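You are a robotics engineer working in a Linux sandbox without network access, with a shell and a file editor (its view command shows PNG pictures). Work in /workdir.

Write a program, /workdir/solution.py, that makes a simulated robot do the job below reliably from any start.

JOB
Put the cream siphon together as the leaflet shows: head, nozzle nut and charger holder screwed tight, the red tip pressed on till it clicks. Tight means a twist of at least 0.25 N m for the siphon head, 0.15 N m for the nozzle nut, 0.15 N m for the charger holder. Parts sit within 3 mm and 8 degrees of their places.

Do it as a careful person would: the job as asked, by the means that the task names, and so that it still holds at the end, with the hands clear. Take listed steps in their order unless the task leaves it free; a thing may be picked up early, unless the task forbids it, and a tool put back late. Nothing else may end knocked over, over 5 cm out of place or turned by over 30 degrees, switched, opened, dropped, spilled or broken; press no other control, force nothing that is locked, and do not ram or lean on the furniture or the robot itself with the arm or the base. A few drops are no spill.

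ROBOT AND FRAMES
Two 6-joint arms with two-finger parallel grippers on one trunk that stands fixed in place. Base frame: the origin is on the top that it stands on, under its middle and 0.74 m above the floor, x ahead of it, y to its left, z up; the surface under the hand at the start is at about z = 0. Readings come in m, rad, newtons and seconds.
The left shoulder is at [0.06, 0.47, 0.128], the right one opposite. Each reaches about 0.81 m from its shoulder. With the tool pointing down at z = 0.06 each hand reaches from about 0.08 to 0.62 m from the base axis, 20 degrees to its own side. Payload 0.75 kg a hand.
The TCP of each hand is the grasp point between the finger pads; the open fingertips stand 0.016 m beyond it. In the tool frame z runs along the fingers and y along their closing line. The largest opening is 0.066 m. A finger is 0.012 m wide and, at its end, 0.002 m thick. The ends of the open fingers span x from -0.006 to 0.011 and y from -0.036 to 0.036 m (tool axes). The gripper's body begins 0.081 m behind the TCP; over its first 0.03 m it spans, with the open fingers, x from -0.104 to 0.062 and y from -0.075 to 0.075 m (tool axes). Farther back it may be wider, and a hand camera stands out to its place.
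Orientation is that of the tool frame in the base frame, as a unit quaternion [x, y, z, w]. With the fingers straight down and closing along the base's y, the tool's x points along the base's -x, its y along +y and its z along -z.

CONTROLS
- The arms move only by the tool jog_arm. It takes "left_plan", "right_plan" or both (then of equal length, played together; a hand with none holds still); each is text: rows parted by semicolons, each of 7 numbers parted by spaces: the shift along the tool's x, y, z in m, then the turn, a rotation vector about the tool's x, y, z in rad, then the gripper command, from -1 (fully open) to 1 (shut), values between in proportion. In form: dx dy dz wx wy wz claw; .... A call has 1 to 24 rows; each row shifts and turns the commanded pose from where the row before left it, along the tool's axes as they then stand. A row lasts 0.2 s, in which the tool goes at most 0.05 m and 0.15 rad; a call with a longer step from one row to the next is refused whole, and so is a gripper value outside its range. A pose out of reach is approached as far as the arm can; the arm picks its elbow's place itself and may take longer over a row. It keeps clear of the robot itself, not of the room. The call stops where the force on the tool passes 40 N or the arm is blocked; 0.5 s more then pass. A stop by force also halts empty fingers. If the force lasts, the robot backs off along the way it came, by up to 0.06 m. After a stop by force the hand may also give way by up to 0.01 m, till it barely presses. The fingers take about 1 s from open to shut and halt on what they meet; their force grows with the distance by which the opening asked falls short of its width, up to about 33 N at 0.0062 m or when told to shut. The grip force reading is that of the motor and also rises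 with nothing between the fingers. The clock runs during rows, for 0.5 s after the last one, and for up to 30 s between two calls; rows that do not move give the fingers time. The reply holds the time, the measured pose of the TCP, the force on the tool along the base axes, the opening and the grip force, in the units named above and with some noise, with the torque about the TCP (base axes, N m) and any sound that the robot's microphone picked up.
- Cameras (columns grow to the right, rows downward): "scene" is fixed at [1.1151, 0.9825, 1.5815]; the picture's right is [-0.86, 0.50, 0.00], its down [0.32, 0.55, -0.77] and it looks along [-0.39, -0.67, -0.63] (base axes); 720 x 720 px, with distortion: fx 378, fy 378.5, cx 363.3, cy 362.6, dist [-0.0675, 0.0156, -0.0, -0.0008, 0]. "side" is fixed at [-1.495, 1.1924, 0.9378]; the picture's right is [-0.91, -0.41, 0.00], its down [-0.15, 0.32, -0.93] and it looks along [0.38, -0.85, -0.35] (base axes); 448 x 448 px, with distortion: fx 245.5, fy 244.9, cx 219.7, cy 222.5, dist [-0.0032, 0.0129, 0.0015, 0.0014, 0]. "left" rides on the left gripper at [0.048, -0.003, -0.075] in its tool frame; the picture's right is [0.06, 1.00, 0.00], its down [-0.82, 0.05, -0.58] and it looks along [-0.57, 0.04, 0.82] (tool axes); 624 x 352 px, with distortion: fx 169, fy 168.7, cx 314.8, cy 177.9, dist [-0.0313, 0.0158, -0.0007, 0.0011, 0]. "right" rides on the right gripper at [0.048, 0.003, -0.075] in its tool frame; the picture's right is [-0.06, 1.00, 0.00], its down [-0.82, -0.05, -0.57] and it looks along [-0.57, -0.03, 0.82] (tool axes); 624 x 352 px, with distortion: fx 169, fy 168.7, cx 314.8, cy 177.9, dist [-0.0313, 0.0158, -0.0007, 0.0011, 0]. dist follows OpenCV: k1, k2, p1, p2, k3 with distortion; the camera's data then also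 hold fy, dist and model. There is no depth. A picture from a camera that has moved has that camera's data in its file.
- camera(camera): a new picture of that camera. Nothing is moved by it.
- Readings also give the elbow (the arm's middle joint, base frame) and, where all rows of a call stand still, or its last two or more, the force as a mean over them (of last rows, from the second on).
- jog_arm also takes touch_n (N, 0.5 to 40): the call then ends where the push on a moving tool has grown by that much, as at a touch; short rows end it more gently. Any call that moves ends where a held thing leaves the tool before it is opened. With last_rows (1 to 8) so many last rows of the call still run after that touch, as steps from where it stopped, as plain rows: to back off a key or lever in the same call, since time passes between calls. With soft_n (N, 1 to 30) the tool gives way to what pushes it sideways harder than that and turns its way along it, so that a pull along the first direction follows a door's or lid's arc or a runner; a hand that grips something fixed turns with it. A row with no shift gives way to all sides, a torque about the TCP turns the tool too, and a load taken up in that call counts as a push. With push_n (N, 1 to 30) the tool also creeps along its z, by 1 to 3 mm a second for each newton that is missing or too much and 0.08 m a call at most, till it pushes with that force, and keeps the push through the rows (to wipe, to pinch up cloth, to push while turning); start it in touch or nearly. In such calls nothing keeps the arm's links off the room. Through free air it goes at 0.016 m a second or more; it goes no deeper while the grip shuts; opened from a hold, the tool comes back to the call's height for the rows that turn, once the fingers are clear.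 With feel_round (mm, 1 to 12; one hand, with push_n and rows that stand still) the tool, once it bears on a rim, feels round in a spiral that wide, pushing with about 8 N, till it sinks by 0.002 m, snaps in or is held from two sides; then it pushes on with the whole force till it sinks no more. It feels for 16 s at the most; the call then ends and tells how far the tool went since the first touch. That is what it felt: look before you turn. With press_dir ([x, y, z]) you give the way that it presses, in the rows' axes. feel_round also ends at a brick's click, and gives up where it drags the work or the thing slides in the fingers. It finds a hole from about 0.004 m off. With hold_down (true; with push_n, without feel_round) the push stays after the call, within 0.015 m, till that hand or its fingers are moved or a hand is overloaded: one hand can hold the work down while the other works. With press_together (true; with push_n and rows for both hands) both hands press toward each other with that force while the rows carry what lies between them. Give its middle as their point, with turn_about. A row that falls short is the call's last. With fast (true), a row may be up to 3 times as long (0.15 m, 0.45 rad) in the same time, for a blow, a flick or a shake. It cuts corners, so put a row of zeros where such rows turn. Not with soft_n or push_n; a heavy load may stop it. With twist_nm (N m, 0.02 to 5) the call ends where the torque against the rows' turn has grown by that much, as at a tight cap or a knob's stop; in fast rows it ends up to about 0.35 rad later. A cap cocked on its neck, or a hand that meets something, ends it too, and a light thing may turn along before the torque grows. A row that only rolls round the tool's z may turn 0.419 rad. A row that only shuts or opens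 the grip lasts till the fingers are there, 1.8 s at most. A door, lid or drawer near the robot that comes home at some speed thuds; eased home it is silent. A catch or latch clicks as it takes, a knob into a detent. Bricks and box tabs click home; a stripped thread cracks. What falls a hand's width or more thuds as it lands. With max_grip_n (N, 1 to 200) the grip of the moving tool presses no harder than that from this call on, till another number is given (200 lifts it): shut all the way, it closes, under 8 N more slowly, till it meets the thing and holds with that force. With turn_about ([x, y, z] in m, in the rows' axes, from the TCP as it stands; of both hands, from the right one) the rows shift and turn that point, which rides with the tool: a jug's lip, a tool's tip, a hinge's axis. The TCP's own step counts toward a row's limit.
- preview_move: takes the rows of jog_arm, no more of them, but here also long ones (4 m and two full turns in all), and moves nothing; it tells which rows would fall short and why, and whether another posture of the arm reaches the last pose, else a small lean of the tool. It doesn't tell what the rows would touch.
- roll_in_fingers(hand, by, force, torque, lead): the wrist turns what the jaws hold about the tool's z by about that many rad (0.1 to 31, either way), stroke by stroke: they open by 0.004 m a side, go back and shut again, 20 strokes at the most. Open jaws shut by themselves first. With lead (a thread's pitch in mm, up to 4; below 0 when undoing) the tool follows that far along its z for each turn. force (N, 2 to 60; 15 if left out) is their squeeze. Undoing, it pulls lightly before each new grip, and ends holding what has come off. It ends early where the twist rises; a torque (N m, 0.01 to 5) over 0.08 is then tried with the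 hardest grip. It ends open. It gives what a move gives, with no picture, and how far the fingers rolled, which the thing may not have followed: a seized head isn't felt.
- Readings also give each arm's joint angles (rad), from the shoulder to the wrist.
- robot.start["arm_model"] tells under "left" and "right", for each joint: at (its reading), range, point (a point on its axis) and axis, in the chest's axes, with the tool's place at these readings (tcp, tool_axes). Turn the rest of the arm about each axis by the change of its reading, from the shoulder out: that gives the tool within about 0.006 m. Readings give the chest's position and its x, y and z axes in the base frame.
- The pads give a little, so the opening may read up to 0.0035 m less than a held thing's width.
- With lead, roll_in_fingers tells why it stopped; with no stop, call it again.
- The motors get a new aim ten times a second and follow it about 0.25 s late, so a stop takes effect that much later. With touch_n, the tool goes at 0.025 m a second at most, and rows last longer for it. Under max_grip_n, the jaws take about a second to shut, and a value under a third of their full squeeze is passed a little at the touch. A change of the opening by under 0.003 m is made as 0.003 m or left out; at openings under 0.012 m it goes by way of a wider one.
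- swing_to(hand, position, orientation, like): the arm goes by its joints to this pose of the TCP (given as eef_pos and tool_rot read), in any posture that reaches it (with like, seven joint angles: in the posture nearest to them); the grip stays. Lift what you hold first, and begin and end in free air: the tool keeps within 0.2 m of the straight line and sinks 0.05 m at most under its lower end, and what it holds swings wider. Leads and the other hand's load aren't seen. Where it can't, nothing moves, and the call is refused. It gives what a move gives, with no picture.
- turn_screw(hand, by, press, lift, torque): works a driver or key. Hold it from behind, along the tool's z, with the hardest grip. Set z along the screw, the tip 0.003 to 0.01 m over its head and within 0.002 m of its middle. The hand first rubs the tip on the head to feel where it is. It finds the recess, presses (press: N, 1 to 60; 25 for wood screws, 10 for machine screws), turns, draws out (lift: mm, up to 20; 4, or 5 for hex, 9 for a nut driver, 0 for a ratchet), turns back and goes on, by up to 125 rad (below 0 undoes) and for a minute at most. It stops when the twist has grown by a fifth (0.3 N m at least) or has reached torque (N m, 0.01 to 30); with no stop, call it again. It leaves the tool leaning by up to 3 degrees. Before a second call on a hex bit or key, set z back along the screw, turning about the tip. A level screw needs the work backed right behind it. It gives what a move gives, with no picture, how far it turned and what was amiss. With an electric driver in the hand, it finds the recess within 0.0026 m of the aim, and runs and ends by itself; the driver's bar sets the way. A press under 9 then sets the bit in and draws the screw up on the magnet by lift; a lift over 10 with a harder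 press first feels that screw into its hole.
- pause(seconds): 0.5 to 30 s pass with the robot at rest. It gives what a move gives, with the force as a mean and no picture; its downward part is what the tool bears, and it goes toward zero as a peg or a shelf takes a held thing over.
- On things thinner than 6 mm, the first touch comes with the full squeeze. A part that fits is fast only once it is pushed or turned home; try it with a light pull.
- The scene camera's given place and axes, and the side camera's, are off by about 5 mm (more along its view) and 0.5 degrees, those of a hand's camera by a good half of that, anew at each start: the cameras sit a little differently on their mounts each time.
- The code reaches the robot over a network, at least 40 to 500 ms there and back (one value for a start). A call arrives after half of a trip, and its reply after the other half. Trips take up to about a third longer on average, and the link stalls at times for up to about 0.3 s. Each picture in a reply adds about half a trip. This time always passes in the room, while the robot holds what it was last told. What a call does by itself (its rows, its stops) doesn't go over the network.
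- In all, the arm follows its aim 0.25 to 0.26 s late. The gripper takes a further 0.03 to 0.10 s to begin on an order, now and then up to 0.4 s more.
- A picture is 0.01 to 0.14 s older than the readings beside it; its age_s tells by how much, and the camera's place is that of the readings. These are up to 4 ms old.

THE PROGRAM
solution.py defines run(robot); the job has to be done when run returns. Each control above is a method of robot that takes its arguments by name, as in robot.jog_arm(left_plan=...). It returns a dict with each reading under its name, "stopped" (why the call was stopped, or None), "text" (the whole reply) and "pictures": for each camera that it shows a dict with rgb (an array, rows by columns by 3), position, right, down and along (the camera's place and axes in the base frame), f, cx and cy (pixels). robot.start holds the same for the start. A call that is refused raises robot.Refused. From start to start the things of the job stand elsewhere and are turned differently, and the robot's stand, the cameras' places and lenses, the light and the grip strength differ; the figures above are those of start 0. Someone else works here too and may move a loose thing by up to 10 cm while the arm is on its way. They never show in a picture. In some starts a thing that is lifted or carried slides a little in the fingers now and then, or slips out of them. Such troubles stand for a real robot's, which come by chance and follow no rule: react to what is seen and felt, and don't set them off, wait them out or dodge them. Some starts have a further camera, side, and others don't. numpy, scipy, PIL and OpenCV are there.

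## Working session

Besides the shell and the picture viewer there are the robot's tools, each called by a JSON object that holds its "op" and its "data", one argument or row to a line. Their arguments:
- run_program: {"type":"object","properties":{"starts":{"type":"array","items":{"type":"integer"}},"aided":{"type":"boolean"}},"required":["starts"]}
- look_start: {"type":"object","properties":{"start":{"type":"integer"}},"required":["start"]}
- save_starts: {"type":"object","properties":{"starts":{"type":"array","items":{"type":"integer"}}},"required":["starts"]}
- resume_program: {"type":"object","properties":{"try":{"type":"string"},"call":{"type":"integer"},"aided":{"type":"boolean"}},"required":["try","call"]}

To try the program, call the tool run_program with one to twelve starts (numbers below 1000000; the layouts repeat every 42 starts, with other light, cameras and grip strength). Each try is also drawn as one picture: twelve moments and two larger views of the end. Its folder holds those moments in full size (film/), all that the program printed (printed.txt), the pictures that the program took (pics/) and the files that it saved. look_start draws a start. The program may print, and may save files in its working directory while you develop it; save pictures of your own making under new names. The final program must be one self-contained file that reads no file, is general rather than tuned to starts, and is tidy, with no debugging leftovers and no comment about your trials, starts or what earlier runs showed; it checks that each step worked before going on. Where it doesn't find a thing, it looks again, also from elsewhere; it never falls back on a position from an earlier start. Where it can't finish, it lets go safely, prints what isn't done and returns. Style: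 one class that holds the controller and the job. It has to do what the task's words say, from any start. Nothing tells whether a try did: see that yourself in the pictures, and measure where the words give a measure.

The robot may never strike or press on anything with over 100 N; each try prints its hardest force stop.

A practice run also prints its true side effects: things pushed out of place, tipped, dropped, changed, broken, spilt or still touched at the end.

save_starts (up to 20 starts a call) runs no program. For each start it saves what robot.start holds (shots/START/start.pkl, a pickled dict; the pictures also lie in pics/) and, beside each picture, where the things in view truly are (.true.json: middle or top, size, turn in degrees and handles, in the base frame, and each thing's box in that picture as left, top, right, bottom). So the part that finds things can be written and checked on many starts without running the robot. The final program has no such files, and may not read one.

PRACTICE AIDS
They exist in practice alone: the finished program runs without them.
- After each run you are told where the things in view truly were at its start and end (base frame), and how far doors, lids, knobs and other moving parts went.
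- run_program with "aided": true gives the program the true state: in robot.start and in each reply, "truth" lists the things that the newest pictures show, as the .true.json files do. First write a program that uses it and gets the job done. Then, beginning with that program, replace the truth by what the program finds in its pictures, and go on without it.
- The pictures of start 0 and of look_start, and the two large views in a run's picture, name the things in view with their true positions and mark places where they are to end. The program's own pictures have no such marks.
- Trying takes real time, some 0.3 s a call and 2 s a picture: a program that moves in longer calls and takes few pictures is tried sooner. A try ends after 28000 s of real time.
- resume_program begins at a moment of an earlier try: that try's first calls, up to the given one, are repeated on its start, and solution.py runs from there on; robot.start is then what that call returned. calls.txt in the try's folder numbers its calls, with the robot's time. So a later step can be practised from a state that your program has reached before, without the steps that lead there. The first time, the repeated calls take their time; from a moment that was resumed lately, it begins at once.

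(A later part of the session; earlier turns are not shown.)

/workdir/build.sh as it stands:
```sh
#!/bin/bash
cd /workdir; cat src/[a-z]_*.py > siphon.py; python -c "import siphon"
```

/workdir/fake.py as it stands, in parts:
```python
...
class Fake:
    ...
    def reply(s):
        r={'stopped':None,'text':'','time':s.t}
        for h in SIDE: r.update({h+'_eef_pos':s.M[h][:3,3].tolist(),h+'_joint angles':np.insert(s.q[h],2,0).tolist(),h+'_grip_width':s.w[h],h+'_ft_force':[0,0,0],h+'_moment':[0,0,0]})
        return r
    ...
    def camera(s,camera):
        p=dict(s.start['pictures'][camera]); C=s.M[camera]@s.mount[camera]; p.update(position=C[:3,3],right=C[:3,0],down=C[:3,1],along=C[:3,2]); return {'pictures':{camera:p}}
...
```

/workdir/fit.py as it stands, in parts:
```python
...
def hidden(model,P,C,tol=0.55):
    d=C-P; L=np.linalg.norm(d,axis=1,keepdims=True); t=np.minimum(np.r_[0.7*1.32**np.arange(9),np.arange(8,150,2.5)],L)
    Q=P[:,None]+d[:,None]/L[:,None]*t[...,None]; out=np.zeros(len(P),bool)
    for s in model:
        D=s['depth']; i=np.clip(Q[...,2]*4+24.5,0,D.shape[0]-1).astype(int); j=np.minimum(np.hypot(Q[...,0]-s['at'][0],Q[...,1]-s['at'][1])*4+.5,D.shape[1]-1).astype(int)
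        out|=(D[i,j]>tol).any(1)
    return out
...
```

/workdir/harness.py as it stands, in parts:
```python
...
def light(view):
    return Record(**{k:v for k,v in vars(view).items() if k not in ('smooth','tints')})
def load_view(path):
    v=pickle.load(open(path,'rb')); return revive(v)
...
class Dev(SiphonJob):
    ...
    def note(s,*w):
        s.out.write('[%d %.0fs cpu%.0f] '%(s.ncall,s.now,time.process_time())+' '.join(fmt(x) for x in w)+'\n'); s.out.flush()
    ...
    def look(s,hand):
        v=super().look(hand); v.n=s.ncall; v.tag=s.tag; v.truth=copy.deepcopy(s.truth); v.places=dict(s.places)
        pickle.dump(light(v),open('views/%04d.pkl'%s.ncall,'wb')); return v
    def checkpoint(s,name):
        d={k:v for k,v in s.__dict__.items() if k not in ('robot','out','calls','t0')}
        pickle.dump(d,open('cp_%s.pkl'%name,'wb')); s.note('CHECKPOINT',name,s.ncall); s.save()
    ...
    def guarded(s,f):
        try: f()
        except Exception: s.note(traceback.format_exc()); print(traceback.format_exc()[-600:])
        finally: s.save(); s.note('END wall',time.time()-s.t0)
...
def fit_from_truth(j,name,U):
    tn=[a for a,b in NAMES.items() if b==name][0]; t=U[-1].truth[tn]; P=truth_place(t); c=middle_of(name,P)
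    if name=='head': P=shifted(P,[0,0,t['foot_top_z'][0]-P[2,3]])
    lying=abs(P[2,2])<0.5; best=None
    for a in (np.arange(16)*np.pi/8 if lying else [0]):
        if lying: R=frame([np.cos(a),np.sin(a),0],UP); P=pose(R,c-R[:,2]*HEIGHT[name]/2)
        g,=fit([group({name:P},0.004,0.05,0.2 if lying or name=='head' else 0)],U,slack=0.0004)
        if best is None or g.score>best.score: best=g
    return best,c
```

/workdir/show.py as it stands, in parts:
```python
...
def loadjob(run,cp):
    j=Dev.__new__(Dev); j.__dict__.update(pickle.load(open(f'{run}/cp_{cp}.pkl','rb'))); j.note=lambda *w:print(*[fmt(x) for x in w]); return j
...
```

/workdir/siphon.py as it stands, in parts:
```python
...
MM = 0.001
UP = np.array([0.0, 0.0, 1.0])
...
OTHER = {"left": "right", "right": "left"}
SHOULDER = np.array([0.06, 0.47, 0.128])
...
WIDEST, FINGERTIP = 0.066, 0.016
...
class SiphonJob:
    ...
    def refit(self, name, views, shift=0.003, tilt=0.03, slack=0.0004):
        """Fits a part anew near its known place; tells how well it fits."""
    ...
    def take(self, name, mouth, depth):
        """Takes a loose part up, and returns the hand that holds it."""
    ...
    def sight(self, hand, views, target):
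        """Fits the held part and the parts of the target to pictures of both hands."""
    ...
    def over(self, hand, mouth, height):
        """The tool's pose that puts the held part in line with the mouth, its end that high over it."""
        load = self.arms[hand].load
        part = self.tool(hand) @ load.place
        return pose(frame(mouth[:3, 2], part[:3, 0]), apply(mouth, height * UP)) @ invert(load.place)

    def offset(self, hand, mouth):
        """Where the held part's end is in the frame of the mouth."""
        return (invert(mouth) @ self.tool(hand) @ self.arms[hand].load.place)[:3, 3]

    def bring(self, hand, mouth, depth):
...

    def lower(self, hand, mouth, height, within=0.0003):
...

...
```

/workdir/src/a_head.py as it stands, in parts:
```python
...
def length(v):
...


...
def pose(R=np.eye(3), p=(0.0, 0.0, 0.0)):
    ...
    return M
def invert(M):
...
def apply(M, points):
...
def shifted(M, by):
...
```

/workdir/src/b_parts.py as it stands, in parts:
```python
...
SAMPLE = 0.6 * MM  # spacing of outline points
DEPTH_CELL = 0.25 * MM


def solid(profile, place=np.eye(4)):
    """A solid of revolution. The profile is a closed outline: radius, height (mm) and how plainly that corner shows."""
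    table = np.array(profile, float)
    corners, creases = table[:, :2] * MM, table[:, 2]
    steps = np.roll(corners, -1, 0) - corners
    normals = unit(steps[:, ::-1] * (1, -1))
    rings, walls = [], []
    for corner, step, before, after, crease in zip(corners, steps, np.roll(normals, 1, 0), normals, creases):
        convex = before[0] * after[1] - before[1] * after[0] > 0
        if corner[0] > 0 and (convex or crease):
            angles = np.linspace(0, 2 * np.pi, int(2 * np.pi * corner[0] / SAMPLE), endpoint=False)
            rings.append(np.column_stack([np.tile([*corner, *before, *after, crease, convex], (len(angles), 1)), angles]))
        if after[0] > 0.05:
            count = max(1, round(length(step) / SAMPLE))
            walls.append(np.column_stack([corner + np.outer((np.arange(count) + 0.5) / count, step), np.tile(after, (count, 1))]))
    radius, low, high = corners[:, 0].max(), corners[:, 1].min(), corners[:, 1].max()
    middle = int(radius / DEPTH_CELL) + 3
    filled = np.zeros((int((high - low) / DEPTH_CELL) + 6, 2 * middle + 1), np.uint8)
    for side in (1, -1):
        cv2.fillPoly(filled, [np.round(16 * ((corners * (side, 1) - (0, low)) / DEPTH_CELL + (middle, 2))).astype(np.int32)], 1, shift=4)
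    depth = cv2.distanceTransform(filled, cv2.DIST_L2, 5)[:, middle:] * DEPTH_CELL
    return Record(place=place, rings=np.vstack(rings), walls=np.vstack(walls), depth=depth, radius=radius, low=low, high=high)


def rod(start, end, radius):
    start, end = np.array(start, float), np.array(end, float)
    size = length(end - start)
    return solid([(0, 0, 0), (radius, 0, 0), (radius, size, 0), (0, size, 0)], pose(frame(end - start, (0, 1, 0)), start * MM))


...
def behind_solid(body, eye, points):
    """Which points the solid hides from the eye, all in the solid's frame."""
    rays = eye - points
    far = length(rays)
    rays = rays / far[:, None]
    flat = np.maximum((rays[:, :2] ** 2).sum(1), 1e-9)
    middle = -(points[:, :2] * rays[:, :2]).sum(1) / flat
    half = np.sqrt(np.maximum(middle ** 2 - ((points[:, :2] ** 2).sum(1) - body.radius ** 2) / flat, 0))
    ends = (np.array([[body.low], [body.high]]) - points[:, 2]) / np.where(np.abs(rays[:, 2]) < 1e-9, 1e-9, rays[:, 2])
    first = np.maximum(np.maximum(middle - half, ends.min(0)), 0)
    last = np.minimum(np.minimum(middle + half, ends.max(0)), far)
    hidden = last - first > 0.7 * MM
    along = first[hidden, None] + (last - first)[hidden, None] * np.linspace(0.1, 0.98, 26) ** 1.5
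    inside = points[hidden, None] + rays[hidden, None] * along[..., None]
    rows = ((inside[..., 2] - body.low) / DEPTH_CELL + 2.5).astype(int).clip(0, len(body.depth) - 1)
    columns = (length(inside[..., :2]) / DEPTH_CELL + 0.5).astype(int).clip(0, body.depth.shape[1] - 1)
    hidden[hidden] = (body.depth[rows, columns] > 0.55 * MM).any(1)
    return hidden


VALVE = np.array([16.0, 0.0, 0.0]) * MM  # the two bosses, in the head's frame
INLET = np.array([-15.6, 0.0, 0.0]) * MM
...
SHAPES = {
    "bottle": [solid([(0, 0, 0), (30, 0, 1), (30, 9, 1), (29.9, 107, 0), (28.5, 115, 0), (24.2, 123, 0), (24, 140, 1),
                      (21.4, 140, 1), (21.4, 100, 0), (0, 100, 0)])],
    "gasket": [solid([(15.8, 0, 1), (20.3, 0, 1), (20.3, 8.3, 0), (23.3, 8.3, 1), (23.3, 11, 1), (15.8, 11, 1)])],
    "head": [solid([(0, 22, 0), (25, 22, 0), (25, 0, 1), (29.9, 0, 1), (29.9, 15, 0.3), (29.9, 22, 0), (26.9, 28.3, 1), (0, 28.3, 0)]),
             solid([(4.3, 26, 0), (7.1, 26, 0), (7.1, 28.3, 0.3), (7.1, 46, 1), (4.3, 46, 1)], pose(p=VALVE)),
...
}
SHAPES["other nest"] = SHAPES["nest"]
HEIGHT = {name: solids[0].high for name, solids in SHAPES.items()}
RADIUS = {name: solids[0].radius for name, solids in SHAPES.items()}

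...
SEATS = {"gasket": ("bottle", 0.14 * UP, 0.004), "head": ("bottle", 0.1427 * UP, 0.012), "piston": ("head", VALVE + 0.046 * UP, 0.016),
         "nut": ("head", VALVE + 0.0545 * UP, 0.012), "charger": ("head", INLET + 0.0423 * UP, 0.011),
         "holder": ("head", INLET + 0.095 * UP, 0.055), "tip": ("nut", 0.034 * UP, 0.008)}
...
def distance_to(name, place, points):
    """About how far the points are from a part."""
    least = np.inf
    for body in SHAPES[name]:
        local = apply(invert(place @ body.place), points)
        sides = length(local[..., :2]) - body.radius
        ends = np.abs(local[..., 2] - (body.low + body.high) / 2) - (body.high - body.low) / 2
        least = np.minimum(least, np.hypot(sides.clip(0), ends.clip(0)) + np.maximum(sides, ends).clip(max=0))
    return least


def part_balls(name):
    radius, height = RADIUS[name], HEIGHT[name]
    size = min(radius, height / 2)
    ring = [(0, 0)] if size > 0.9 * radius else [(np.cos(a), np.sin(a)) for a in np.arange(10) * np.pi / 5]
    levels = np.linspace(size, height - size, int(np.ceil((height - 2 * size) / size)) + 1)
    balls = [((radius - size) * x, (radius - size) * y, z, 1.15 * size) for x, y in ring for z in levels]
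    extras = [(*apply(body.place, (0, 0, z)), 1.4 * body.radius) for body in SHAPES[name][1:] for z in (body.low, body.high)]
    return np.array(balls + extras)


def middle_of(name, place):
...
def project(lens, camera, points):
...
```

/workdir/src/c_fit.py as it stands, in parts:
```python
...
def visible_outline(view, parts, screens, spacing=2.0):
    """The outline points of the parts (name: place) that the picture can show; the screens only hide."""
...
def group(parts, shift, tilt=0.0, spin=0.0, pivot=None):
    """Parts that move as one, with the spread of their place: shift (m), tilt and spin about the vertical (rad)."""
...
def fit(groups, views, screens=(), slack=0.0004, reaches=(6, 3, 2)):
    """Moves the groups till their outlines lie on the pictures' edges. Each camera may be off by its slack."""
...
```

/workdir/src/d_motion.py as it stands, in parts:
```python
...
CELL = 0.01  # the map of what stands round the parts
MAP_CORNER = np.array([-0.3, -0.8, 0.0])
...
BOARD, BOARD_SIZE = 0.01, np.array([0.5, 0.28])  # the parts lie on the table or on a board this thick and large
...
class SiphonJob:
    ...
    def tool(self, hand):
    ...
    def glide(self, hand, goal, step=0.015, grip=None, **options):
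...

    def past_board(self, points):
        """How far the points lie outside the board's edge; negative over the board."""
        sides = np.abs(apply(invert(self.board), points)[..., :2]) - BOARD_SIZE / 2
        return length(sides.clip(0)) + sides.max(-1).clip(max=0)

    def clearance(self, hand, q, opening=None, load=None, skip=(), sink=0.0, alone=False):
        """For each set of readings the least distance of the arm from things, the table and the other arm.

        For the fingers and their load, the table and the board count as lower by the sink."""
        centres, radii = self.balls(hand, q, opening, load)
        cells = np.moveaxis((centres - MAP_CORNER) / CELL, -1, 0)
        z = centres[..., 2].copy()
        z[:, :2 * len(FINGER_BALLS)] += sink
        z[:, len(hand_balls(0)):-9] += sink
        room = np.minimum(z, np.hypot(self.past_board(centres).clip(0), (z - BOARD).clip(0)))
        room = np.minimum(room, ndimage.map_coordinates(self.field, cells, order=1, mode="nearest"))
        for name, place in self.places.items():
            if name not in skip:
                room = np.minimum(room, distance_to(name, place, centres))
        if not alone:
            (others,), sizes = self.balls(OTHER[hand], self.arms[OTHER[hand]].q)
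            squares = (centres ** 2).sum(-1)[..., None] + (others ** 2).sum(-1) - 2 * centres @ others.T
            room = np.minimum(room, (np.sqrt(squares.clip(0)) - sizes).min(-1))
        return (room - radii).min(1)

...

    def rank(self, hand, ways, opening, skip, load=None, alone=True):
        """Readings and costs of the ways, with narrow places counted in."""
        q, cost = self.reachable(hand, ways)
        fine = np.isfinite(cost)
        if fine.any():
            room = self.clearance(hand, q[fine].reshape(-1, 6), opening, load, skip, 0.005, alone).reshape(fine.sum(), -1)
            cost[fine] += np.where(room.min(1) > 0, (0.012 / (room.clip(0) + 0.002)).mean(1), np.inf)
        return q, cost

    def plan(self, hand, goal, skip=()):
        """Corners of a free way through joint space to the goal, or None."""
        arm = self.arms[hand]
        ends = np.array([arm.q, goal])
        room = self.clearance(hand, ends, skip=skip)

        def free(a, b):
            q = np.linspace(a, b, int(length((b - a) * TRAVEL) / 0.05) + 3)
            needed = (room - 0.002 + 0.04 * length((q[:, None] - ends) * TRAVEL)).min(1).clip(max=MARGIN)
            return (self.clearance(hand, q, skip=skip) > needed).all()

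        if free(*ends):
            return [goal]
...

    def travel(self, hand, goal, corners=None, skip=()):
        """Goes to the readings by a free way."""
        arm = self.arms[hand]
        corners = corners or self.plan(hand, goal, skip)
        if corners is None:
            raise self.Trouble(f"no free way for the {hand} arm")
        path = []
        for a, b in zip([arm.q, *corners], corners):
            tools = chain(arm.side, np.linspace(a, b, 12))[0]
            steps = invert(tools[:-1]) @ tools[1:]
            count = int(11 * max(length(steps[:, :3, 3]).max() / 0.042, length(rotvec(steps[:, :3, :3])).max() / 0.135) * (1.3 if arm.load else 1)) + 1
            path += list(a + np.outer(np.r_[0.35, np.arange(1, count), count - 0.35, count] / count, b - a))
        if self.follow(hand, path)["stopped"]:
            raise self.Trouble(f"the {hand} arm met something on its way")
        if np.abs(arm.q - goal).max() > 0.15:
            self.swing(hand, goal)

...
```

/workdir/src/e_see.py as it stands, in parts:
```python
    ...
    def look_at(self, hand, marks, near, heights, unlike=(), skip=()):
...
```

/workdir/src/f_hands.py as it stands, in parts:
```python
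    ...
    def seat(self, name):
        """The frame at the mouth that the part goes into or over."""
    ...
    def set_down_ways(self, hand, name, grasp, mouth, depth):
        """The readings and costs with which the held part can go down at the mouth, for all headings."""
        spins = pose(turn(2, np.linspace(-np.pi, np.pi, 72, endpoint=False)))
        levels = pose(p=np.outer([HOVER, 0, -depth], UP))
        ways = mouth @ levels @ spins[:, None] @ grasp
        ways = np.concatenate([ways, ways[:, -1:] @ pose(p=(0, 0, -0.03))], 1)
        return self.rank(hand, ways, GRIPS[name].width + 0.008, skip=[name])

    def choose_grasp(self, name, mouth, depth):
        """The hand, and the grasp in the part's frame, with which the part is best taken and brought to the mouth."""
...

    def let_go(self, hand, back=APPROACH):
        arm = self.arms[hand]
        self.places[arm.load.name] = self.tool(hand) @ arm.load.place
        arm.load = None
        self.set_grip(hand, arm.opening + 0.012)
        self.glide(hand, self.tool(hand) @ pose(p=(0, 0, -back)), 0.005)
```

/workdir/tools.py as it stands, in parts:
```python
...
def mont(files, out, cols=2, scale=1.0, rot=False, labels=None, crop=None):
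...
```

View /workdir/v/b.png

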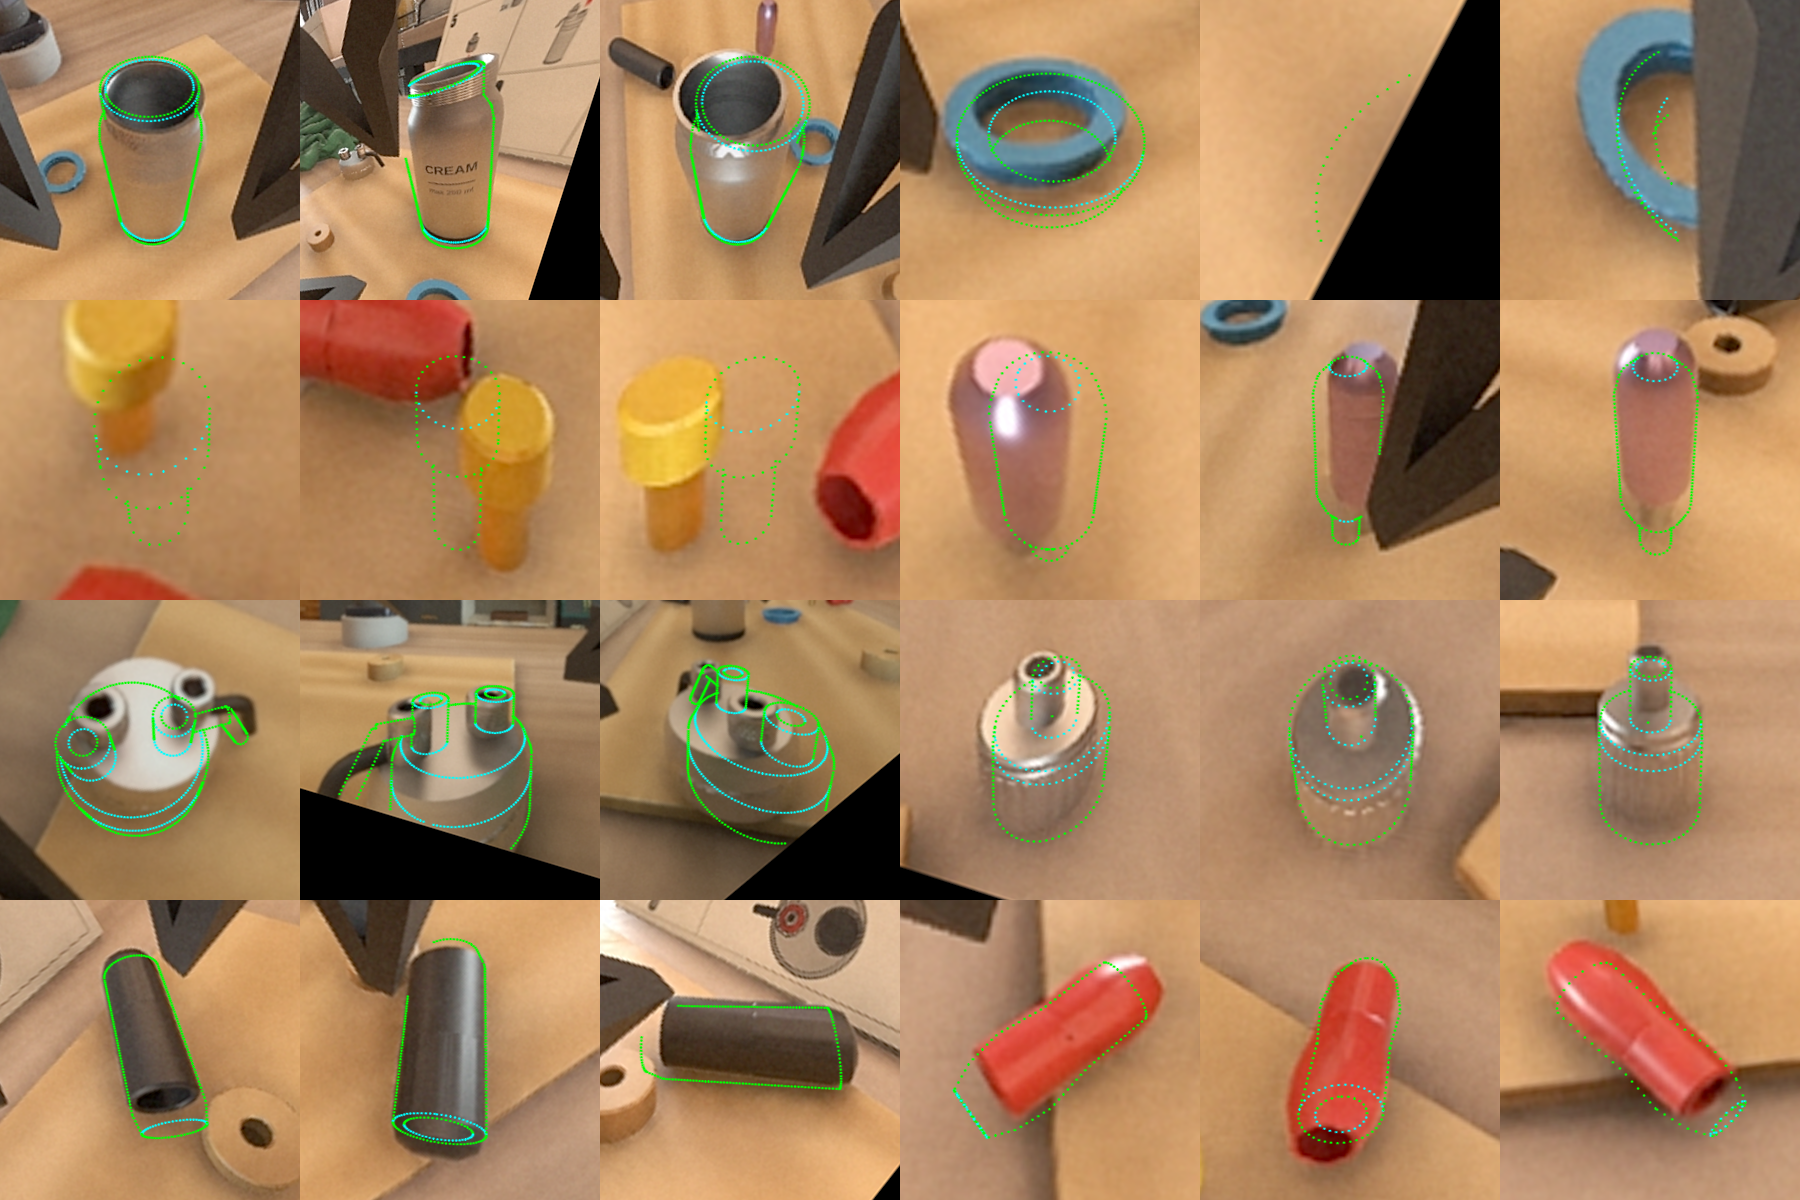

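```bash
cd /workdir && cat >> src/c_fit.py <<'E'


def edge_maps(view):
    """For eight directions, how plainly an edge runs across that direction at each pixel."""
    if not hasattr(view, "edges"):
        gx, gy = (cv2.Sobel(view.smooth, cv2.CV_32F, *order, scale=0.125) for order in ((1, 0), (0, 1)))
        xx, xy, yy = (gx * gx).sum(2), (gx * gy).sum(2), (gy * gy).sum(2)
        doubled = np.arange(8)[:, None, None] * np.pi / 4
        maps = ((xx - yy) * np.cos(doubled) + 2 * xy * np.sin(doubled)) / (xx + yy + 4.0 ** 2)
        view.edges = np.float16([cv2.GaussianBlur(np.float32(np.maximum(m, 0) ** 2 + 0.5 * np.minimum(m, 0)), (0, 0), 0.7) for m in maps])
    return view.edges


def sweep(view, parts, screens, reach):
    """How well the parts' outline meets the picture's edges when shifted by up to reach pixels each way."""
    points, tangents, _, weights, _, _ = visible_outline(view, parts, screens, 2.5)
    total = np.zeros((2 * reach + 1, 2 * reach + 1), np.float32)
    pixels = project(view.lens, view.camera, points)
    along = project(view.lens, view.camera, points + 1e-4 * tangents) - pixels
    directions = np.round(np.arctan2(along[:, 0], -along[:, 1]) * 8 / np.pi).astype(int) % 8
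    maps = np.pad(edge_maps(view), ((0, 0), (reach, reach), (reach, reach)))
    for (x, y), direction, weight in zip(np.round(pixels).astype(int), directions, weights):
        total += np.float32(weight) * maps[direction, y:y + 2 * reach + 1, x:x + 2 * reach + 1]
    return total / (weights.sum() + 10)


def search(parts, views, screens, span, rise=0.004):
    """The shift, within the span and the rise, that best lays the parts' outlines on the pictures' edges; and its score."""
    middle = middle_of(*next(iter(parts.items())))
    shifts = np.stack(np.meshgrid(*(np.arange(-round(r / MM), round(r / MM) + 1) * MM for r in (span, span, rise))), -1).reshape(-1, 3)
    scores = -0.03 * ((shifts / (span, span, rise + 1e-6)) ** 2).sum(1)
    for view in views:
        moves = project(view.lens, view.camera, middle + shifts) - project(view.lens, view.camera, middle)
        reach = int(min(np.abs(moves).max(), 80)) + 2
        spread = cv2.dilate(sweep(view, parts, screens, reach), np.ones((2 + (len(views) > 1),) * 2))
        scores += ndimage.map_coordinates(spread, (moves + reach).T[::-1], order=1) / len(views)
    return shifts[scores.argmax()], scores.max()
E
./build.sh; python - <<'E'
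s=open('/workdir/harness.py').read()
s=s.replace("        g,=fit([group({name:P}","        P=shifted(P,search({name:P},U,{},0.014)[0])\n        g,=fit([group({name:P}").replace("('smooth','tints')","('smooth','tints','edges')")
open('/workdir/harness.py','w').write(s)
E
time python t8.py runs/007_start{3,0,1,2}
```

```text
runs/007_start3
  bottle r score 0.78 [ 2.5  2.4 -0. ] tilt 0.0  0.6(0.78) 0.6(0.75) 0.9(0.78)
  gasket l score 0.70 [1.2 1.3 0.6] tilt 0.6  0.9(0.66) 0.9(0.73) 0.8(0.72)
  piston r score 0.72 [ 2.6  0.4 -0.4] tilt 0.3  0.7(0.74) 0.9(0.71) 1.3(0.68)
 charger r score 0.82 [1.6 1.7 0.3] tilt 0.4  0.3(0.76) 0.2(0.80) 0.4(0.83)
    head l score 0.60 [ 0.9  1.8 -8.4] tilt 0.5  0.8(0.52) 0.8(0.64) 0.5(0.65)
     nut r score 0.46 [ 3.   1.1 -1.1] tilt 89.3  0.3(0.43) 0.7(0.53) 0.5(0.46)
  holder r score 0.77 [ 2.7  1.9 -2.1] tilt 89.4  1.4(0.77) 2.1(0.76) 0.5(0.83)
     tip r score 0.71 [ 2.3  1.6 -0.1] tilt 87.0  0.7(0.77) 0.7(0.79) 0.9(0.73)
runs/007_start0
  bottle l score 0.77 [ 0.4 -1.   0.5] tilt 0.3  1.1(0.80) 0.8(0.78) 0.8(0.71)
  gasket l score 0.70 [0.1 0.7 0.2] tilt 0.9  0.3(0.69) 1.2(0.75) 0.8(0.67)
  piston l score 0.74 [-0.1 -2.   1.5] tilt 0.1  0.7(0.73) 1.0(0.66) 1.3(0.77)
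 charger r score 0.81 [ 0.5 -0.9  0.9] tilt 0.2  0.6(0.86) 0.5(0.66) 0.2(0.84)
    head l score 0.59 [ 0.2 -1.5 -7.9] tilt 0.6  0.5(0.59) 0.8(0.54) 0.3(0.61)
     nut r score 0.64 [-0.3 -1.7 -0.8] tilt 92.3  0.8(0.61) 0.3(0.64) 0.8(0.65)
  holder r score 0.74 [ 1.1 -1.3 -0.9] tilt 89.2  1.6(0.76) 0.4(0.70) 1.2(0.83)
     tip r score 0.69 [ 1.7 -1.3  0.3] tilt 87.5  2.1(0.72) 1.3(0.59) 1.6(0.76)
runs/007_start1
  bottle l score 0.70 [5.5 0.5 4. ] tilt 0.7  1.0(0.66) 1.2(0.74) 0.6(0.70)
  gasket l score 0.66 [6.5 2.  1.9] tilt 17.1  1.0(0.75) 0.8(0.72) 0.3(0.68)
  piston l score 0.70 [6.1 0.8 1.9] tilt 1.2  0.8(0.64) 0.8(0.69) 0.9(0.72)
 charger r score 0.80 [ 4.7 -0.8  6.4] tilt 0.5  0.2(0.78) 1.0(0.76) 0.4(0.83)
    head l score 0.56 [ 4.6  1.  -5.5] tilt 0.9  0.7(0.46) 0.4(0.57) 0.4(0.66)
     nut r score 0.38 [4.7 5.2 0.9] tilt 86.2  0.8(0.04) 0.1(0.37) 0.2(0.51)
  holder r score 0.75 [5.3 0.2 2.8] tilt 89.7  1.4(0.84) 1.4(0.87) 1.2(0.67)
     tip l score 0.69 [5.4 1.2 2.2] tilt 86.4  0.3(0.75) 0.4(0.68) 0.5(0.66)
runs/007_start2
  bottle r score 0.73 [ 9.5 -3.9  2.9] tilt 0.8  0.6(0.68) 0.8(0.78) 1.1(0.71)
  gasket r score 0.76 [10.2 -4.1  0.9] tilt 1.4  0.8(0.75) 0.0(0.00) 0.6(0.74)
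  piston r score 0.74 [ 9.  -1.6  2. ] tilt 1.6  0.4(0.74) 0.4(0.63) 0.4(0.77)
 charger r score 0.76 [ 7.3 -1.8  3.1] tilt 0.5  1.3(0.74) 1.2(0.70) 0.4(0.76)
    head l score 0.43 [11.7 -4.2 -7.2] tilt 0.5  1.2(0.46) 0.6(0.32) 0.8(0.51)
     nut r score 0.59 [ 5.4 -0.1  1.8] tilt 0.8  0.6(0.63) 0.3(0.59) 0.7(0.52)
  holder r score 0.55 [ 4.3 -2.8  0.9] tilt 93.4  1.0(0.69) 0.3(0.60) 0.9(0.39)
     tip r score 0.75 [ 8.  -0.3  2.4] tilt 84.4  0.4(0.70) 0.4(0.71) 0.2(0.75)
real	1m22.693s
user	1m21.981s
sys	0m0.673s
```

```bash
cd /workdir && python - <<'E'
s=open('src/d_motion.py').read()
s=s.replace("def clearance(self, hand, q, opening=None, load=None, skip=(), sink","def clearance(self, hand, q, opening=None, load=None, things=None, sink")
s=s.replace('''        for name, place in self.places.items():
            if name not in skip:
                room = np.minimum(room, distance_to(name, place, centres))
''','''        for name, place in (self.places if things is None else things).items():
            room = np.minimum(room, distance_to(name, place, centres))
''')
s=s.replace("def rank(self, hand, ways, opening, skip, load","def rank(self, hand, ways, opening, things, load").replace("opening, load, skip, 0.005","opening, load, things, 0.005")
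s=s.replace(", skip=skip)",")").replace("def plan(self, hand, goal, skip=())","def plan(self, hand, goal)").replace("corners=None, skip=()):","corners=None):").replace("self.plan(hand, goal, skip)","self.plan(hand, goal)")
s=s.replace('''    def past_board(''','''    def without(self, *names):
        return {name: place for name, place in self.places.items() if name not in names}

    def past_board(''')
open('src/d_motion.py','w').write(s)
s=open('src/f_hands.py').read()
s=s.replace("skip=[name]","self.without(name)")
s=s.replace('''    def let_go(''','''    def work_spot(self):
        """A free place for the bottle, where one hand can screw from above while the other holds the bottle; and the former hand."""
        here = self.places["bottle"][:3, 3]
        spots = np.array([here * (1, 1, 0)] + [(x, y, 0) for x in np.arange(0.13, 0.42, 0.015) for y in np.arange(-0.3, 0.301, 0.015)])
        edge = self.past_board(spots)
        spots[:, 2] = BOARD * (edge < 0)
        free = np.min([distance_to(name, place, spots) for name, place in self.without(*self.built).items()], 0)
        free = np.minimum(free, ndimage.map_coordinates(self.field, ((spots + 0.06 * UP - MAP_CORNER) / CELL).T, order=1))
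        reaches = length(spots[:, None, :2] - SHOULDER[:2] * [(1, 1), (1, -1)])
        near, far = reaches.min(1), reaches.max(1)
        cost = 20 * (near - 0.42).clip(0) + 12 * (far - 0.58).clip(0) + 15 * (0.12 - free).clip(0) + 10 * (0.2 - spots[:, 0]).clip(0)
        cost += 1.0 * length(spots - here) + 0.4 * (np.arange(len(spots)) > 0)
        cost[(np.abs(edge) < 0.038) | (free < 0.06) | (near > 0.455)] = np.inf
        best = (np.inf,)
        for i in np.argsort(cost)[:60]:
            hand = list(self.arms)[reaches[i].argmin()]
            total = cost[i] + self.holds(OTHER[hand], pose(p=spots[i]))[2].min() if cost[i] < best[0] - 0.8 else np.inf
            if total < best[0]:
                best = (total, spots[i], hand, cost[i], free[i])
        self.note("spot", best)
        return best[1:3]

    def holds(self, hand, place):
        """Grasps round the bottle's body that leave the other hand room above, with their readings and costs."""
        headings = np.linspace(-np.pi, np.pi, 48, endpoint=False)
        grasps = np.vstack([self.grasps("bottle", headings, tilt, 0.095, 0.013) for tilt in (1.25, 1.4, 1.55, -1.1, -1.3, -1.5)])
        ways = place @ grasps[:, None] @ pose(p=np.outer([-0.06, -0.03, 0], UP))
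        return (grasps, *self.rank(hand, ways, WIDEST, {**self.without(*self.built), "sweep": place}))

    def let_go(''')
open('src/f_hands.py','w').write(s)
s=open('src/b_parts.py').read()
s=s.replace('''SHAPES["other nest"] = SHAPES["nest"]
''','''SHAPES["other nest"] = SHAPES["nest"]
SHAPES["sweep"] = [rod((0, 0, 128), (0, 0, 230), 55), rod((0, 0, 230), (0, 0, 400), 115)]  # what the screwing hand needs over the bottle
''')
open('src/b_parts.py','w').write(s)
E
./build.sh; cat > t10.py <<'E'
from show import *
np.set_printoptions(precision=3)
for r in range(4):
    j=loadjob(f'runs/007_start{r}','recal'); t=time.time(); print(j.places['bottle'][:3,3]); spot,hand=j.work_spot(); print(time.time()-t)
    g,q,c=j.holds(OTHER[hand],pose(p=spot)); print('hold',c.min(),c.argmin()//48,q[c.argmin(),-1])
    try:
        j.choose_grasp('bottle',pose(p=spot),0)
        j.places['bottle']=pose(p=spot)
        for n in ['gasket','head','piston','nut','charger','holder','tip']:
            m=j.seat(n); t=time.time(); j.choose_grasp(n,m,SEATS[n][2]); j.places[n]=m@pose(p=(0,0,-{'gasket':.0083,'head':.022,'piston':.0175,'nut':.014,'charger':.011,'holder':.063,'tip':.0125}[n]))
        print(time.time()-t)
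    except j.Trouble as e: print(e)
E
python t10.py
```

```text
[0.344 0.005 0.01 ]
spot (np.float64(2.412568064980248), array([0.31 , 0.135, 0.01 ]), 'left', np.float64(1.4299932221677532), np.float64(0.12304266396904841))
0.4986155033111572
hold 0.9825748428124951 2 [ 1.047  0.703  1.607 -0.488 -0.804  0.444]
grasp bottle left cost 0.6606 tilt 0.24 [ 1.04  0.46  1.06 -0.04  1.35  0.1 ]
grasp gasket left cost 1.823 tilt -0.04 [0.66 0.59 1.23 0.01 1.3  1.56]
grasp head left cost 1.875 tilt -0.02 [ 1.23  0.56  1.29 -0.01  1.29  0.83]
grasp piston left cost 1.351 tilt 0.02 [ 1.31  0.31  1.69 -0.03  1.12  1.05]
grasp nut right cost 2.263 tilt 0.95 [ 1.52  0.21  2.05 -0.81  0.87 -1.22]
grasp charger right cost 1.834 tilt 0.9 [ 0.96  0.79  1.06 -0.47  2.02  2.53]
grasp holder right cost 1.667 tilt 1.75 [ 0.86  0.55  1.3   0.19  1.42 -2.38]
no hand can take the tip and bring it to its place
[0.388 0.072 0.014]
spot (np.float64(2.3069008337299737), array([ 0.19, -0.12,  0.  ]), 'right', np.float64(1.0664605747930826), np.float64(0.13629543068001246))
0.7191627025604248
hold 1.2404402589368908 2 [ 1.356  0.609  1.891  0.14  -0.883 -0.051]
grasp bottle left cost 0.9422 tilt 0.46 [ 0.9   0.17  1.55 -0.04  0.98  0.21]
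no hand can take the gasket and bring it to its place
[ 0.291 -0.017  0.013]
spot (np.float64(1.4648827820130963), array([0.19, 0.09, 0.01]), 'left', np.float64(0.6474200242570153), np.float64(0.12126977435514229))
0.040195465087890625
hold 0.8174627577560809 2 [ 1.377  0.532  2.012  0.065 -0.946 -0.024]
grasp bottle left cost 0.748 tilt 0.24 [ 1.15  0.45  1.09 -0.07  1.43  0.2 ]
grasp gasket right cost 2.96 tilt 0.44 [ 1.05  0.23  1.9   0.48  0.87 -1.35]
grasp head left cost 2.111 tilt -0.02 [ 0.86  0.26  1.79 -0.02  1.17 -0.91]
grasp piston right cost 1.798 tilt 0.46 [ 1.1   0.01  2.14  0.53  0.92 -1.56]
grasp nut right cost 1.904 tilt 0.46 [ 1.23 -0.11  2.4   0.37  1.2  -2.51]
grasp charger left cost 1.393 tilt 0.68 [ 1.44  0.65  1.22 -0.52  0.8   0.8 ]
grasp holder right cost 1.929 tilt 0.95 [ 1.19  0.45  1.69 -0.59  1.41 -0.84]
no hand can take the tip and bring it to its place
[ 0.376 -0.112  0.01 ]
spot (np.float64(2.2505268683121478), array([ 0.265, -0.105,  0.01 ]), 'right', np.float64(1.439780766870559), np.float64(0.08248700981959071))
0.034157514572143555
hold 0.8107461014415889 2 [ 1.265  0.595  1.859  0.086 -0.878 -0.044]
grasp bottle right cost 0.5978 tilt 0.02 [ 0.87  0.43  1.09 -0.07  1.62  0.46]
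grasp gasket right cost 3.058 tilt -0.04 [ 1.34  0.71  1.   -0.02  1.4   2.39]
grasp head left cost 2.724 tilt 0.7 [ 0.92  0.77  1.09 -0.44  1.83  2.51]
grasp piston right cost 1.547 tilt 0.02 [ 1.41  0.03  2.03 -0.07  1.07  0.46]
grasp nut left cost 2.528 tilt 1.15 [1.29 0.45 1.55 0.22 0.76 2.58]
grasp charger right cost 1.007 tilt 0.24 [ 0.88 -0.27  2.31 -0.04  0.86 -0.08]
grasp holder right cost 1.687 tilt 1.75 [ 0.68  0.13  1.98  0.12  0.92 -0.96]
no hand can take the tip and bring it to its place
```

```bash
cd /workdir && python - <<'E'
s=open('src/b_parts.py').read()
old=s[s.index("    middle = int(radius / DEPTH_CELL) + 3"):s.index("def rod(")]
new='''    middle = int(radius / DEPTH_CELL) + RIM
    filled = np.zeros((int((high - low) / DEPTH_CELL) + 2 * RIM, 2 * middle + 1), np.uint8)
    for side in (1, -1):
        cv2.fillPoly(filled, [np.round(16 * ((corners * (side, 1) - (0, low)) / DEPTH_CELL + (middle, RIM))).astype(np.int32)], 1, shift=4)
    depth = (cv2.distanceTransform(filled, cv2.DIST_L2, 5) - cv2.distanceTransform(1 - filled, cv2.DIST_L2, 5))[:, middle:] * DEPTH_CELL
    return Record(place=place, rings=np.vstack(rings), walls=np.vstack(walls), depth=depth, radius=radius, low=low, high=high)


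def depth_in(body, points):
    """How deep the points (in the solid's frame) lie in it; negative outside."""
    spots = np.stack([(points[..., 2] - body.low) / DEPTH_CELL + RIM, length(points[..., :2]) / DEPTH_CELL], -1)
    cells = (spots + 0.5).clip(0, np.array(body.depth.shape) - 1).astype(int)
    return body.depth[cells[..., 0], cells[..., 1]] - DEPTH_CELL * (length(spots - cells) - 1).clip(0) * 0.85


'''
s=s.replace(old,new)
s=s.replace("DEPTH_CELL = 0.25 * MM\n","DEPTH_CELL, RIM = 0.25 * MM, 120  # the map of a solid's cross section: its cells, and how many of them lie round it\n")
old=s[s.index("    rows = ((inside[..., 2]"):s.index("    return hidden\n\n\nVALVE")]
s=s.replace(old,"    hidden[hidden] = (depth_in(body, inside) > 0.55 * MM).any(1)\n")
old=s[s.index("    least = np.inf\n"):s.index("def part_balls")]
s=s.replace(old,"    return -np.max([depth_in(body, apply(invert(place @ body.place), points)) for body in SHAPES[name]], 0)\n\n\n")
open('src/b_parts.py','w').write(s)
E
./build.sh; python t10.py 2>&1 | grep -v "^grasp [bhpnc]"
```

```text
[0.344 0.005 0.01 ]
spot (np.float64(2.588683286731356), array([0.31 , 0.135, 0.01 ]), 'left', np.float64(1.549808006751221), np.float64(0.11201234769443547))
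0.8546199798583984
hold 1.038875279980135 2 [ 1.047  0.703  1.607 -0.488 -0.804  0.444]
grasp gasket left cost 1.69 tilt -0.04 [0.66 0.59 1.23 0.01 1.3  1.56]
grasp tip left cost 2.387 tilt 1.15 [1.31 0.51 1.44 0.23 0.85 2.48]
0.2745323181152344
[0.388 0.072 0.014]
spot (np.float64(2.3356556459654967), array([ 0.19, -0.12,  0.  ]), 'right', np.float64(1.0664605747930826), np.float64(0.12157679691419748))
0.9792385101318359
hold 1.269195071172414 2 [ 1.356  0.609  1.891  0.14  -0.883 -0.051]
grasp gasket left cost 3.652 tilt 0.44 [ 1.19 -0.21  2.4  -0.18  1.1   2.91]
grasp tip left cost 2.453 tilt 0.95 [0.71 0.36 1.78 0.44 1.46 0.64]
0.21998834609985352
[ 0.291 -0.017  0.013]
spot (np.float64(1.670372569277038), array([0.19, 0.09, 0.01]), 'left', np.float64(0.832370032631524), np.float64(0.10766999944169942))
0.0971677303314209
hold 0.8380025366455139 2 [ 1.377  0.532  2.012  0.065 -0.946 -0.024]
grasp gasket left cost 2.493 tilt -0.04 [ 1.31  0.69  1.07 -0.04  1.39 -2.6 ]
grasp tip right cost 2.105 tilt 1.55 [ 1.55  0.12  1.99 -0.08  1.01  1.2 ]
0.26973533630371094
[ 0.376 -0.112  0.01 ]
spot (np.float64(2.367941241535), array([ 0.265, -0.105,  0.01 ]), 'right', np.float64(1.5363847608889314), np.float64(0.07604674355169921))
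0.09021902084350586
hold 0.8315564806460685 2 [ 1.265  0.595  1.859  0.086 -0.878 -0.044]
grasp gasket right cost 2.166 tilt -0.04 [ 1.34  0.71  1.   -0.02  1.4   2.39]
grasp tip right cost 3.836 tilt 1.35 [ 1.54 -0.09  2.25 -0.23  1.08 -0.99]
0.27263545989990234
```

```bash
cd /workdir && cat > solution.py <<'E'
import sys; sys.path.insert(0,'/workdir')
from harness import *
def run(robot):
    j=Dev(robot,'/workdir/runs/007_start0/cp_recal.pkl')
    def job():
        j.tag='bottle'; spot,j.turner=j.work_spot(); m=pose(p=spot)
        hand=j.take('bottle',m,0); j.note('lifted',j.tool(hand)[:3,3]); j.look(hand)
        j.bring(hand,m,0); j.lower(hand,m,0.006,0.002)
        for k in range(3):
            j.glide(hand,shifted(j.tool(hand),-0.008*UP),0.003); j.note('down',j.offset(hand,m)*1000,j.reply[hand+'_ft_force'])
        j.let_go(hand); j.refit('bottle',[j.look(hand)]); j.checkpoint('bottle')
        name='gasket'; j.tag=name
        hand=j.take(name,j.seat(name),SEATS[name][2]); j.look(hand); j.checkpoint('gasket_up')
        j.bring(hand,j.seat(name),SEATS[name][2]); own=j.look(hand); m=j.seat(name)
        marks=apply(m,np.outer([-0.01,0,0.02,0.04],UP))
        v=j.look_at(OTHER[hand],marks,0.11,(0.15,0.6),[own.camera[:3,3]],skip=j.built); j.note('eye',v.camera[:3,3]-m[:3,3])
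        for h in (0.012,0.004,0.002):
            j.sight(hand,[j.look(hand),j.look(OTHER[hand])],['bottle']); j.note('offset',j.offset(hand,j.seat(name))*1000)
            j.lower(hand,j.seat(name),h)
        j.checkpoint('gasket_over')
        for k in range(4):
            j.glide(hand,j.over(hand,j.seat(name),j.offset(hand,j.seat(name))[2]-0.004),0.002); j.note('down',j.offset(hand,j.seat(name))*1000,j.reply[hand+'_ft_force'])
            j.look(hand); j.look(OTHER[hand])
        j.let_go(hand); j.look(hand); j.look(OTHER[hand]); j.built.append(name); j.checkpoint('gasket')
    j.guarded(job)
E
```

```text
(no output)
```

{"op": "resume_program", "data": {
  "try": "007_start0",
  "call": 108,
  "aided": true
}}

```text
start 0: the program ran to its end; ended at 341 s after 46 calls; force stops 0; side effects: cream gasket is still touched; picture: runs/008_start0/film.png
truly, at the start (base frame, m): siphon bottle middle [0.345, 0.006, 0.08], turned 127.0 degrees; head gasket middle [0.459, 0.153, 0.016], turned -120.0 degrees; valve piston middle [0.177, 0.066, 0.013], turned 128.0 degrees; gas charger middle [0.367, -0.209, 0.042], turned -59.0 degrees; siphon head middle [0.236, 0.008, 0.033], turned -165.0 degrees; nozzle nut middle [0.22, -0.08, 0.022], turned -169.0 degrees; charger holder middle [0.347, -0.087, 0.024], turned -78.0 degrees; tulip tip middle [0.17, -0.073, 0.019], turned -107.0 degrees; siphon parts board middle [0.302, -0.035, 0.014], turned -106.0 degrees; siphon leaflet middle [0.597, -0.032, 0.133], turned -100.0 degrees
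truly, at the end (base frame, m): siphon bottle middle [0.313, 0.137, 0.08], turned 130.0 degrees; head gasket middle [0.456, 0.155, 0.048], turned -118.0 degrees; valve piston middle [0.177, 0.066, 0.013], turned 128.0 degrees; gas charger middle [0.367, -0.209, 0.042], turned -59.0 degrees; siphon head middle [0.236, 0.008, 0.033], turned -165.0 degrees; nozzle nut middle [0.209, -0.18, 0.021], turned 154.0 degrees; charger holder middle [0.348, -0.091, 0.023], turned -81.0 degrees; tulip tip middle [0.166, -0.072, 0.019], turned 175.0 degrees; siphon leaflet middle [0.597, -0.032, 0.133], turned -100.0 degrees; siphon parts board middle [0.302, -0.035, 0.014], turned -106.0 degrees; green staff t-shirt middle [0.458, 0.451, 0.04], its own corners (two of the hem, then the upper outer ends) [[0.504, 0.334, 0.002], [0.343, 0.486, 0.002], [0.345, 0.468, 0.019], [0.51, 0.444, 0.001]], the middle of its top edge [0.395, 0.518, 0.011], 14% lying open; coffee filter bag middle [0.811, 0.014, 0.168], turned 92.0 degrees; label roll middle [0.85, 0.244, 0.189], turned 80.0 degrees
truly, parts that move: grounds drawer slides from 0 (shut) to 75 (open) mm: 0 at the start, 0 to 0 on the way, 0 at the end
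Traceback (most recent call last):
  File "/workdir/harness.py", line 57, in guarded
    try: f()
         ~^^
  File "solution.py", line 14, in job
    j.bring(hand,j.seat(name),SEATS[name][2]); own=j.look(hand); m=j.seat(name)
    ~~~~~~~^^^^^^^^^^^^^^^^^^^^^^^^^^^^^^^^^^
  File "/workdir/siphon.py", line 1181, in bring
    raise self.Trouble(f"the {load.name} cannot be brought to its place")
siphon.SiphonJob.Trouble: the gasket cannot be brought to its place
```

```bash
cd /workdir && cat runs/008_start0/log.txt | head -40; cat > ov.py <<'E'
"""ov.py run [first last] : whole pictures of a run with the believed places drawn"""
from show import *
import sys
run=sys.argv[1]; a,b=(int(sys.argv[2]),int(sys.argv[3])) if len(sys.argv)>3 else (0,9999)
ims=[];L=[]
for f in sorted(glob.glob(run+'/views/*.pkl')):
    v=load_view(f)
    if a<=v.n<=b:
        im=np.clip(255*(v.rgb[...,::-1]/255.)**0.75,0,255).astype(np.uint8); ims.append(im); L.append('%d %s %s'%(v.n,v.hand,v.tag))
mont(ims,'v/a.png',cols=3,labels=L,rot=True)
E
python ov.py runs/008_start0
```

```text
[108 272s cpu1] spot (np.float64(2.588683286731356), array([0.31 , 0.135, 0.01 ]), 'left', np.float64(1.549808006751221), np.float64(0.11201234769443547))
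[108 272s cpu2] grasp bottle left cost 0.6671 tilt 0.24 [ 1.04  0.46  1.06 -0.04  1.35  0.1 ]
[111 278s cpu2] refit bottle 0.7918 [0.5347 0.6453 0.0969]
[114 281s cpu2] refit bottle 0.7913 [ 0.0981 -0.1748 -0.1534]
[122 292s cpu2] width 0.0476
[123 294s cpu2] lifted [0.344  0.0047 0.1826]
[124 294s cpu2] bring 1.306 [ 0.94  0.05  1.68 -0.03  1.15  0.06]
[127 301s cpu2] lowered 6 True [ 0.8136 -0.1047  6.9482]
[128 303s cpu2] down [ 1.7926 -0.2466  0.5333] [0.0, -1.9, 7.5]
[129 304s cpu2] down [ 5.8531 -5.3857  1.0782] [0.9, -2.0, 18.2]
[130 306s cpu2] down [ 8.5725 -9.0458 -0.0428] [-0.4, -0.5, 25.8]
[133 310s cpu2] refit bottle 0.8088 [-5.0412  6.8021  0.8234]
[133 310s cpu2] CHECKPOINT bottle 133
[133 310s cpu2] grasp gasket left cost 1.526 tilt -0.04 [0.66 0.59 1.23 0.01 1.3  1.56]
[136 317s cpu2] refit gasket 0.8674 [-0.3734  0.0378 -0.1136]
[144 326s cpu2] refit gasket 0.8219 [ 0.0124  0.1907 -0.2446]
[152 338s cpu2] width 0.0273
[154 341s cpu2] CHECKPOINT gasket_up 154
[154 341s cpu2] Traceback (most recent call last):
  File "/workdir/harness.py", line 57, in guarded
    try: f()
         ~^^
  File "solution.py", line 14, in job
    j.bring(hand,j.seat(name),SEATS[name][2]); own=j.look(hand); m=j.seat(name)
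    ~~~~~~~^^^^^^^^^^^^^^^^^^^^^^^^^^^^^^^^^^
  File "/workdir/siphon.py", line 1181, in bring
    raise self.Trouble(f"the {load.name} cannot be brought to its place")
siphon.SiphonJob.Trouble: the gasket cannot be brought to its place

[154 341s cpu2] END wall 71.32
```

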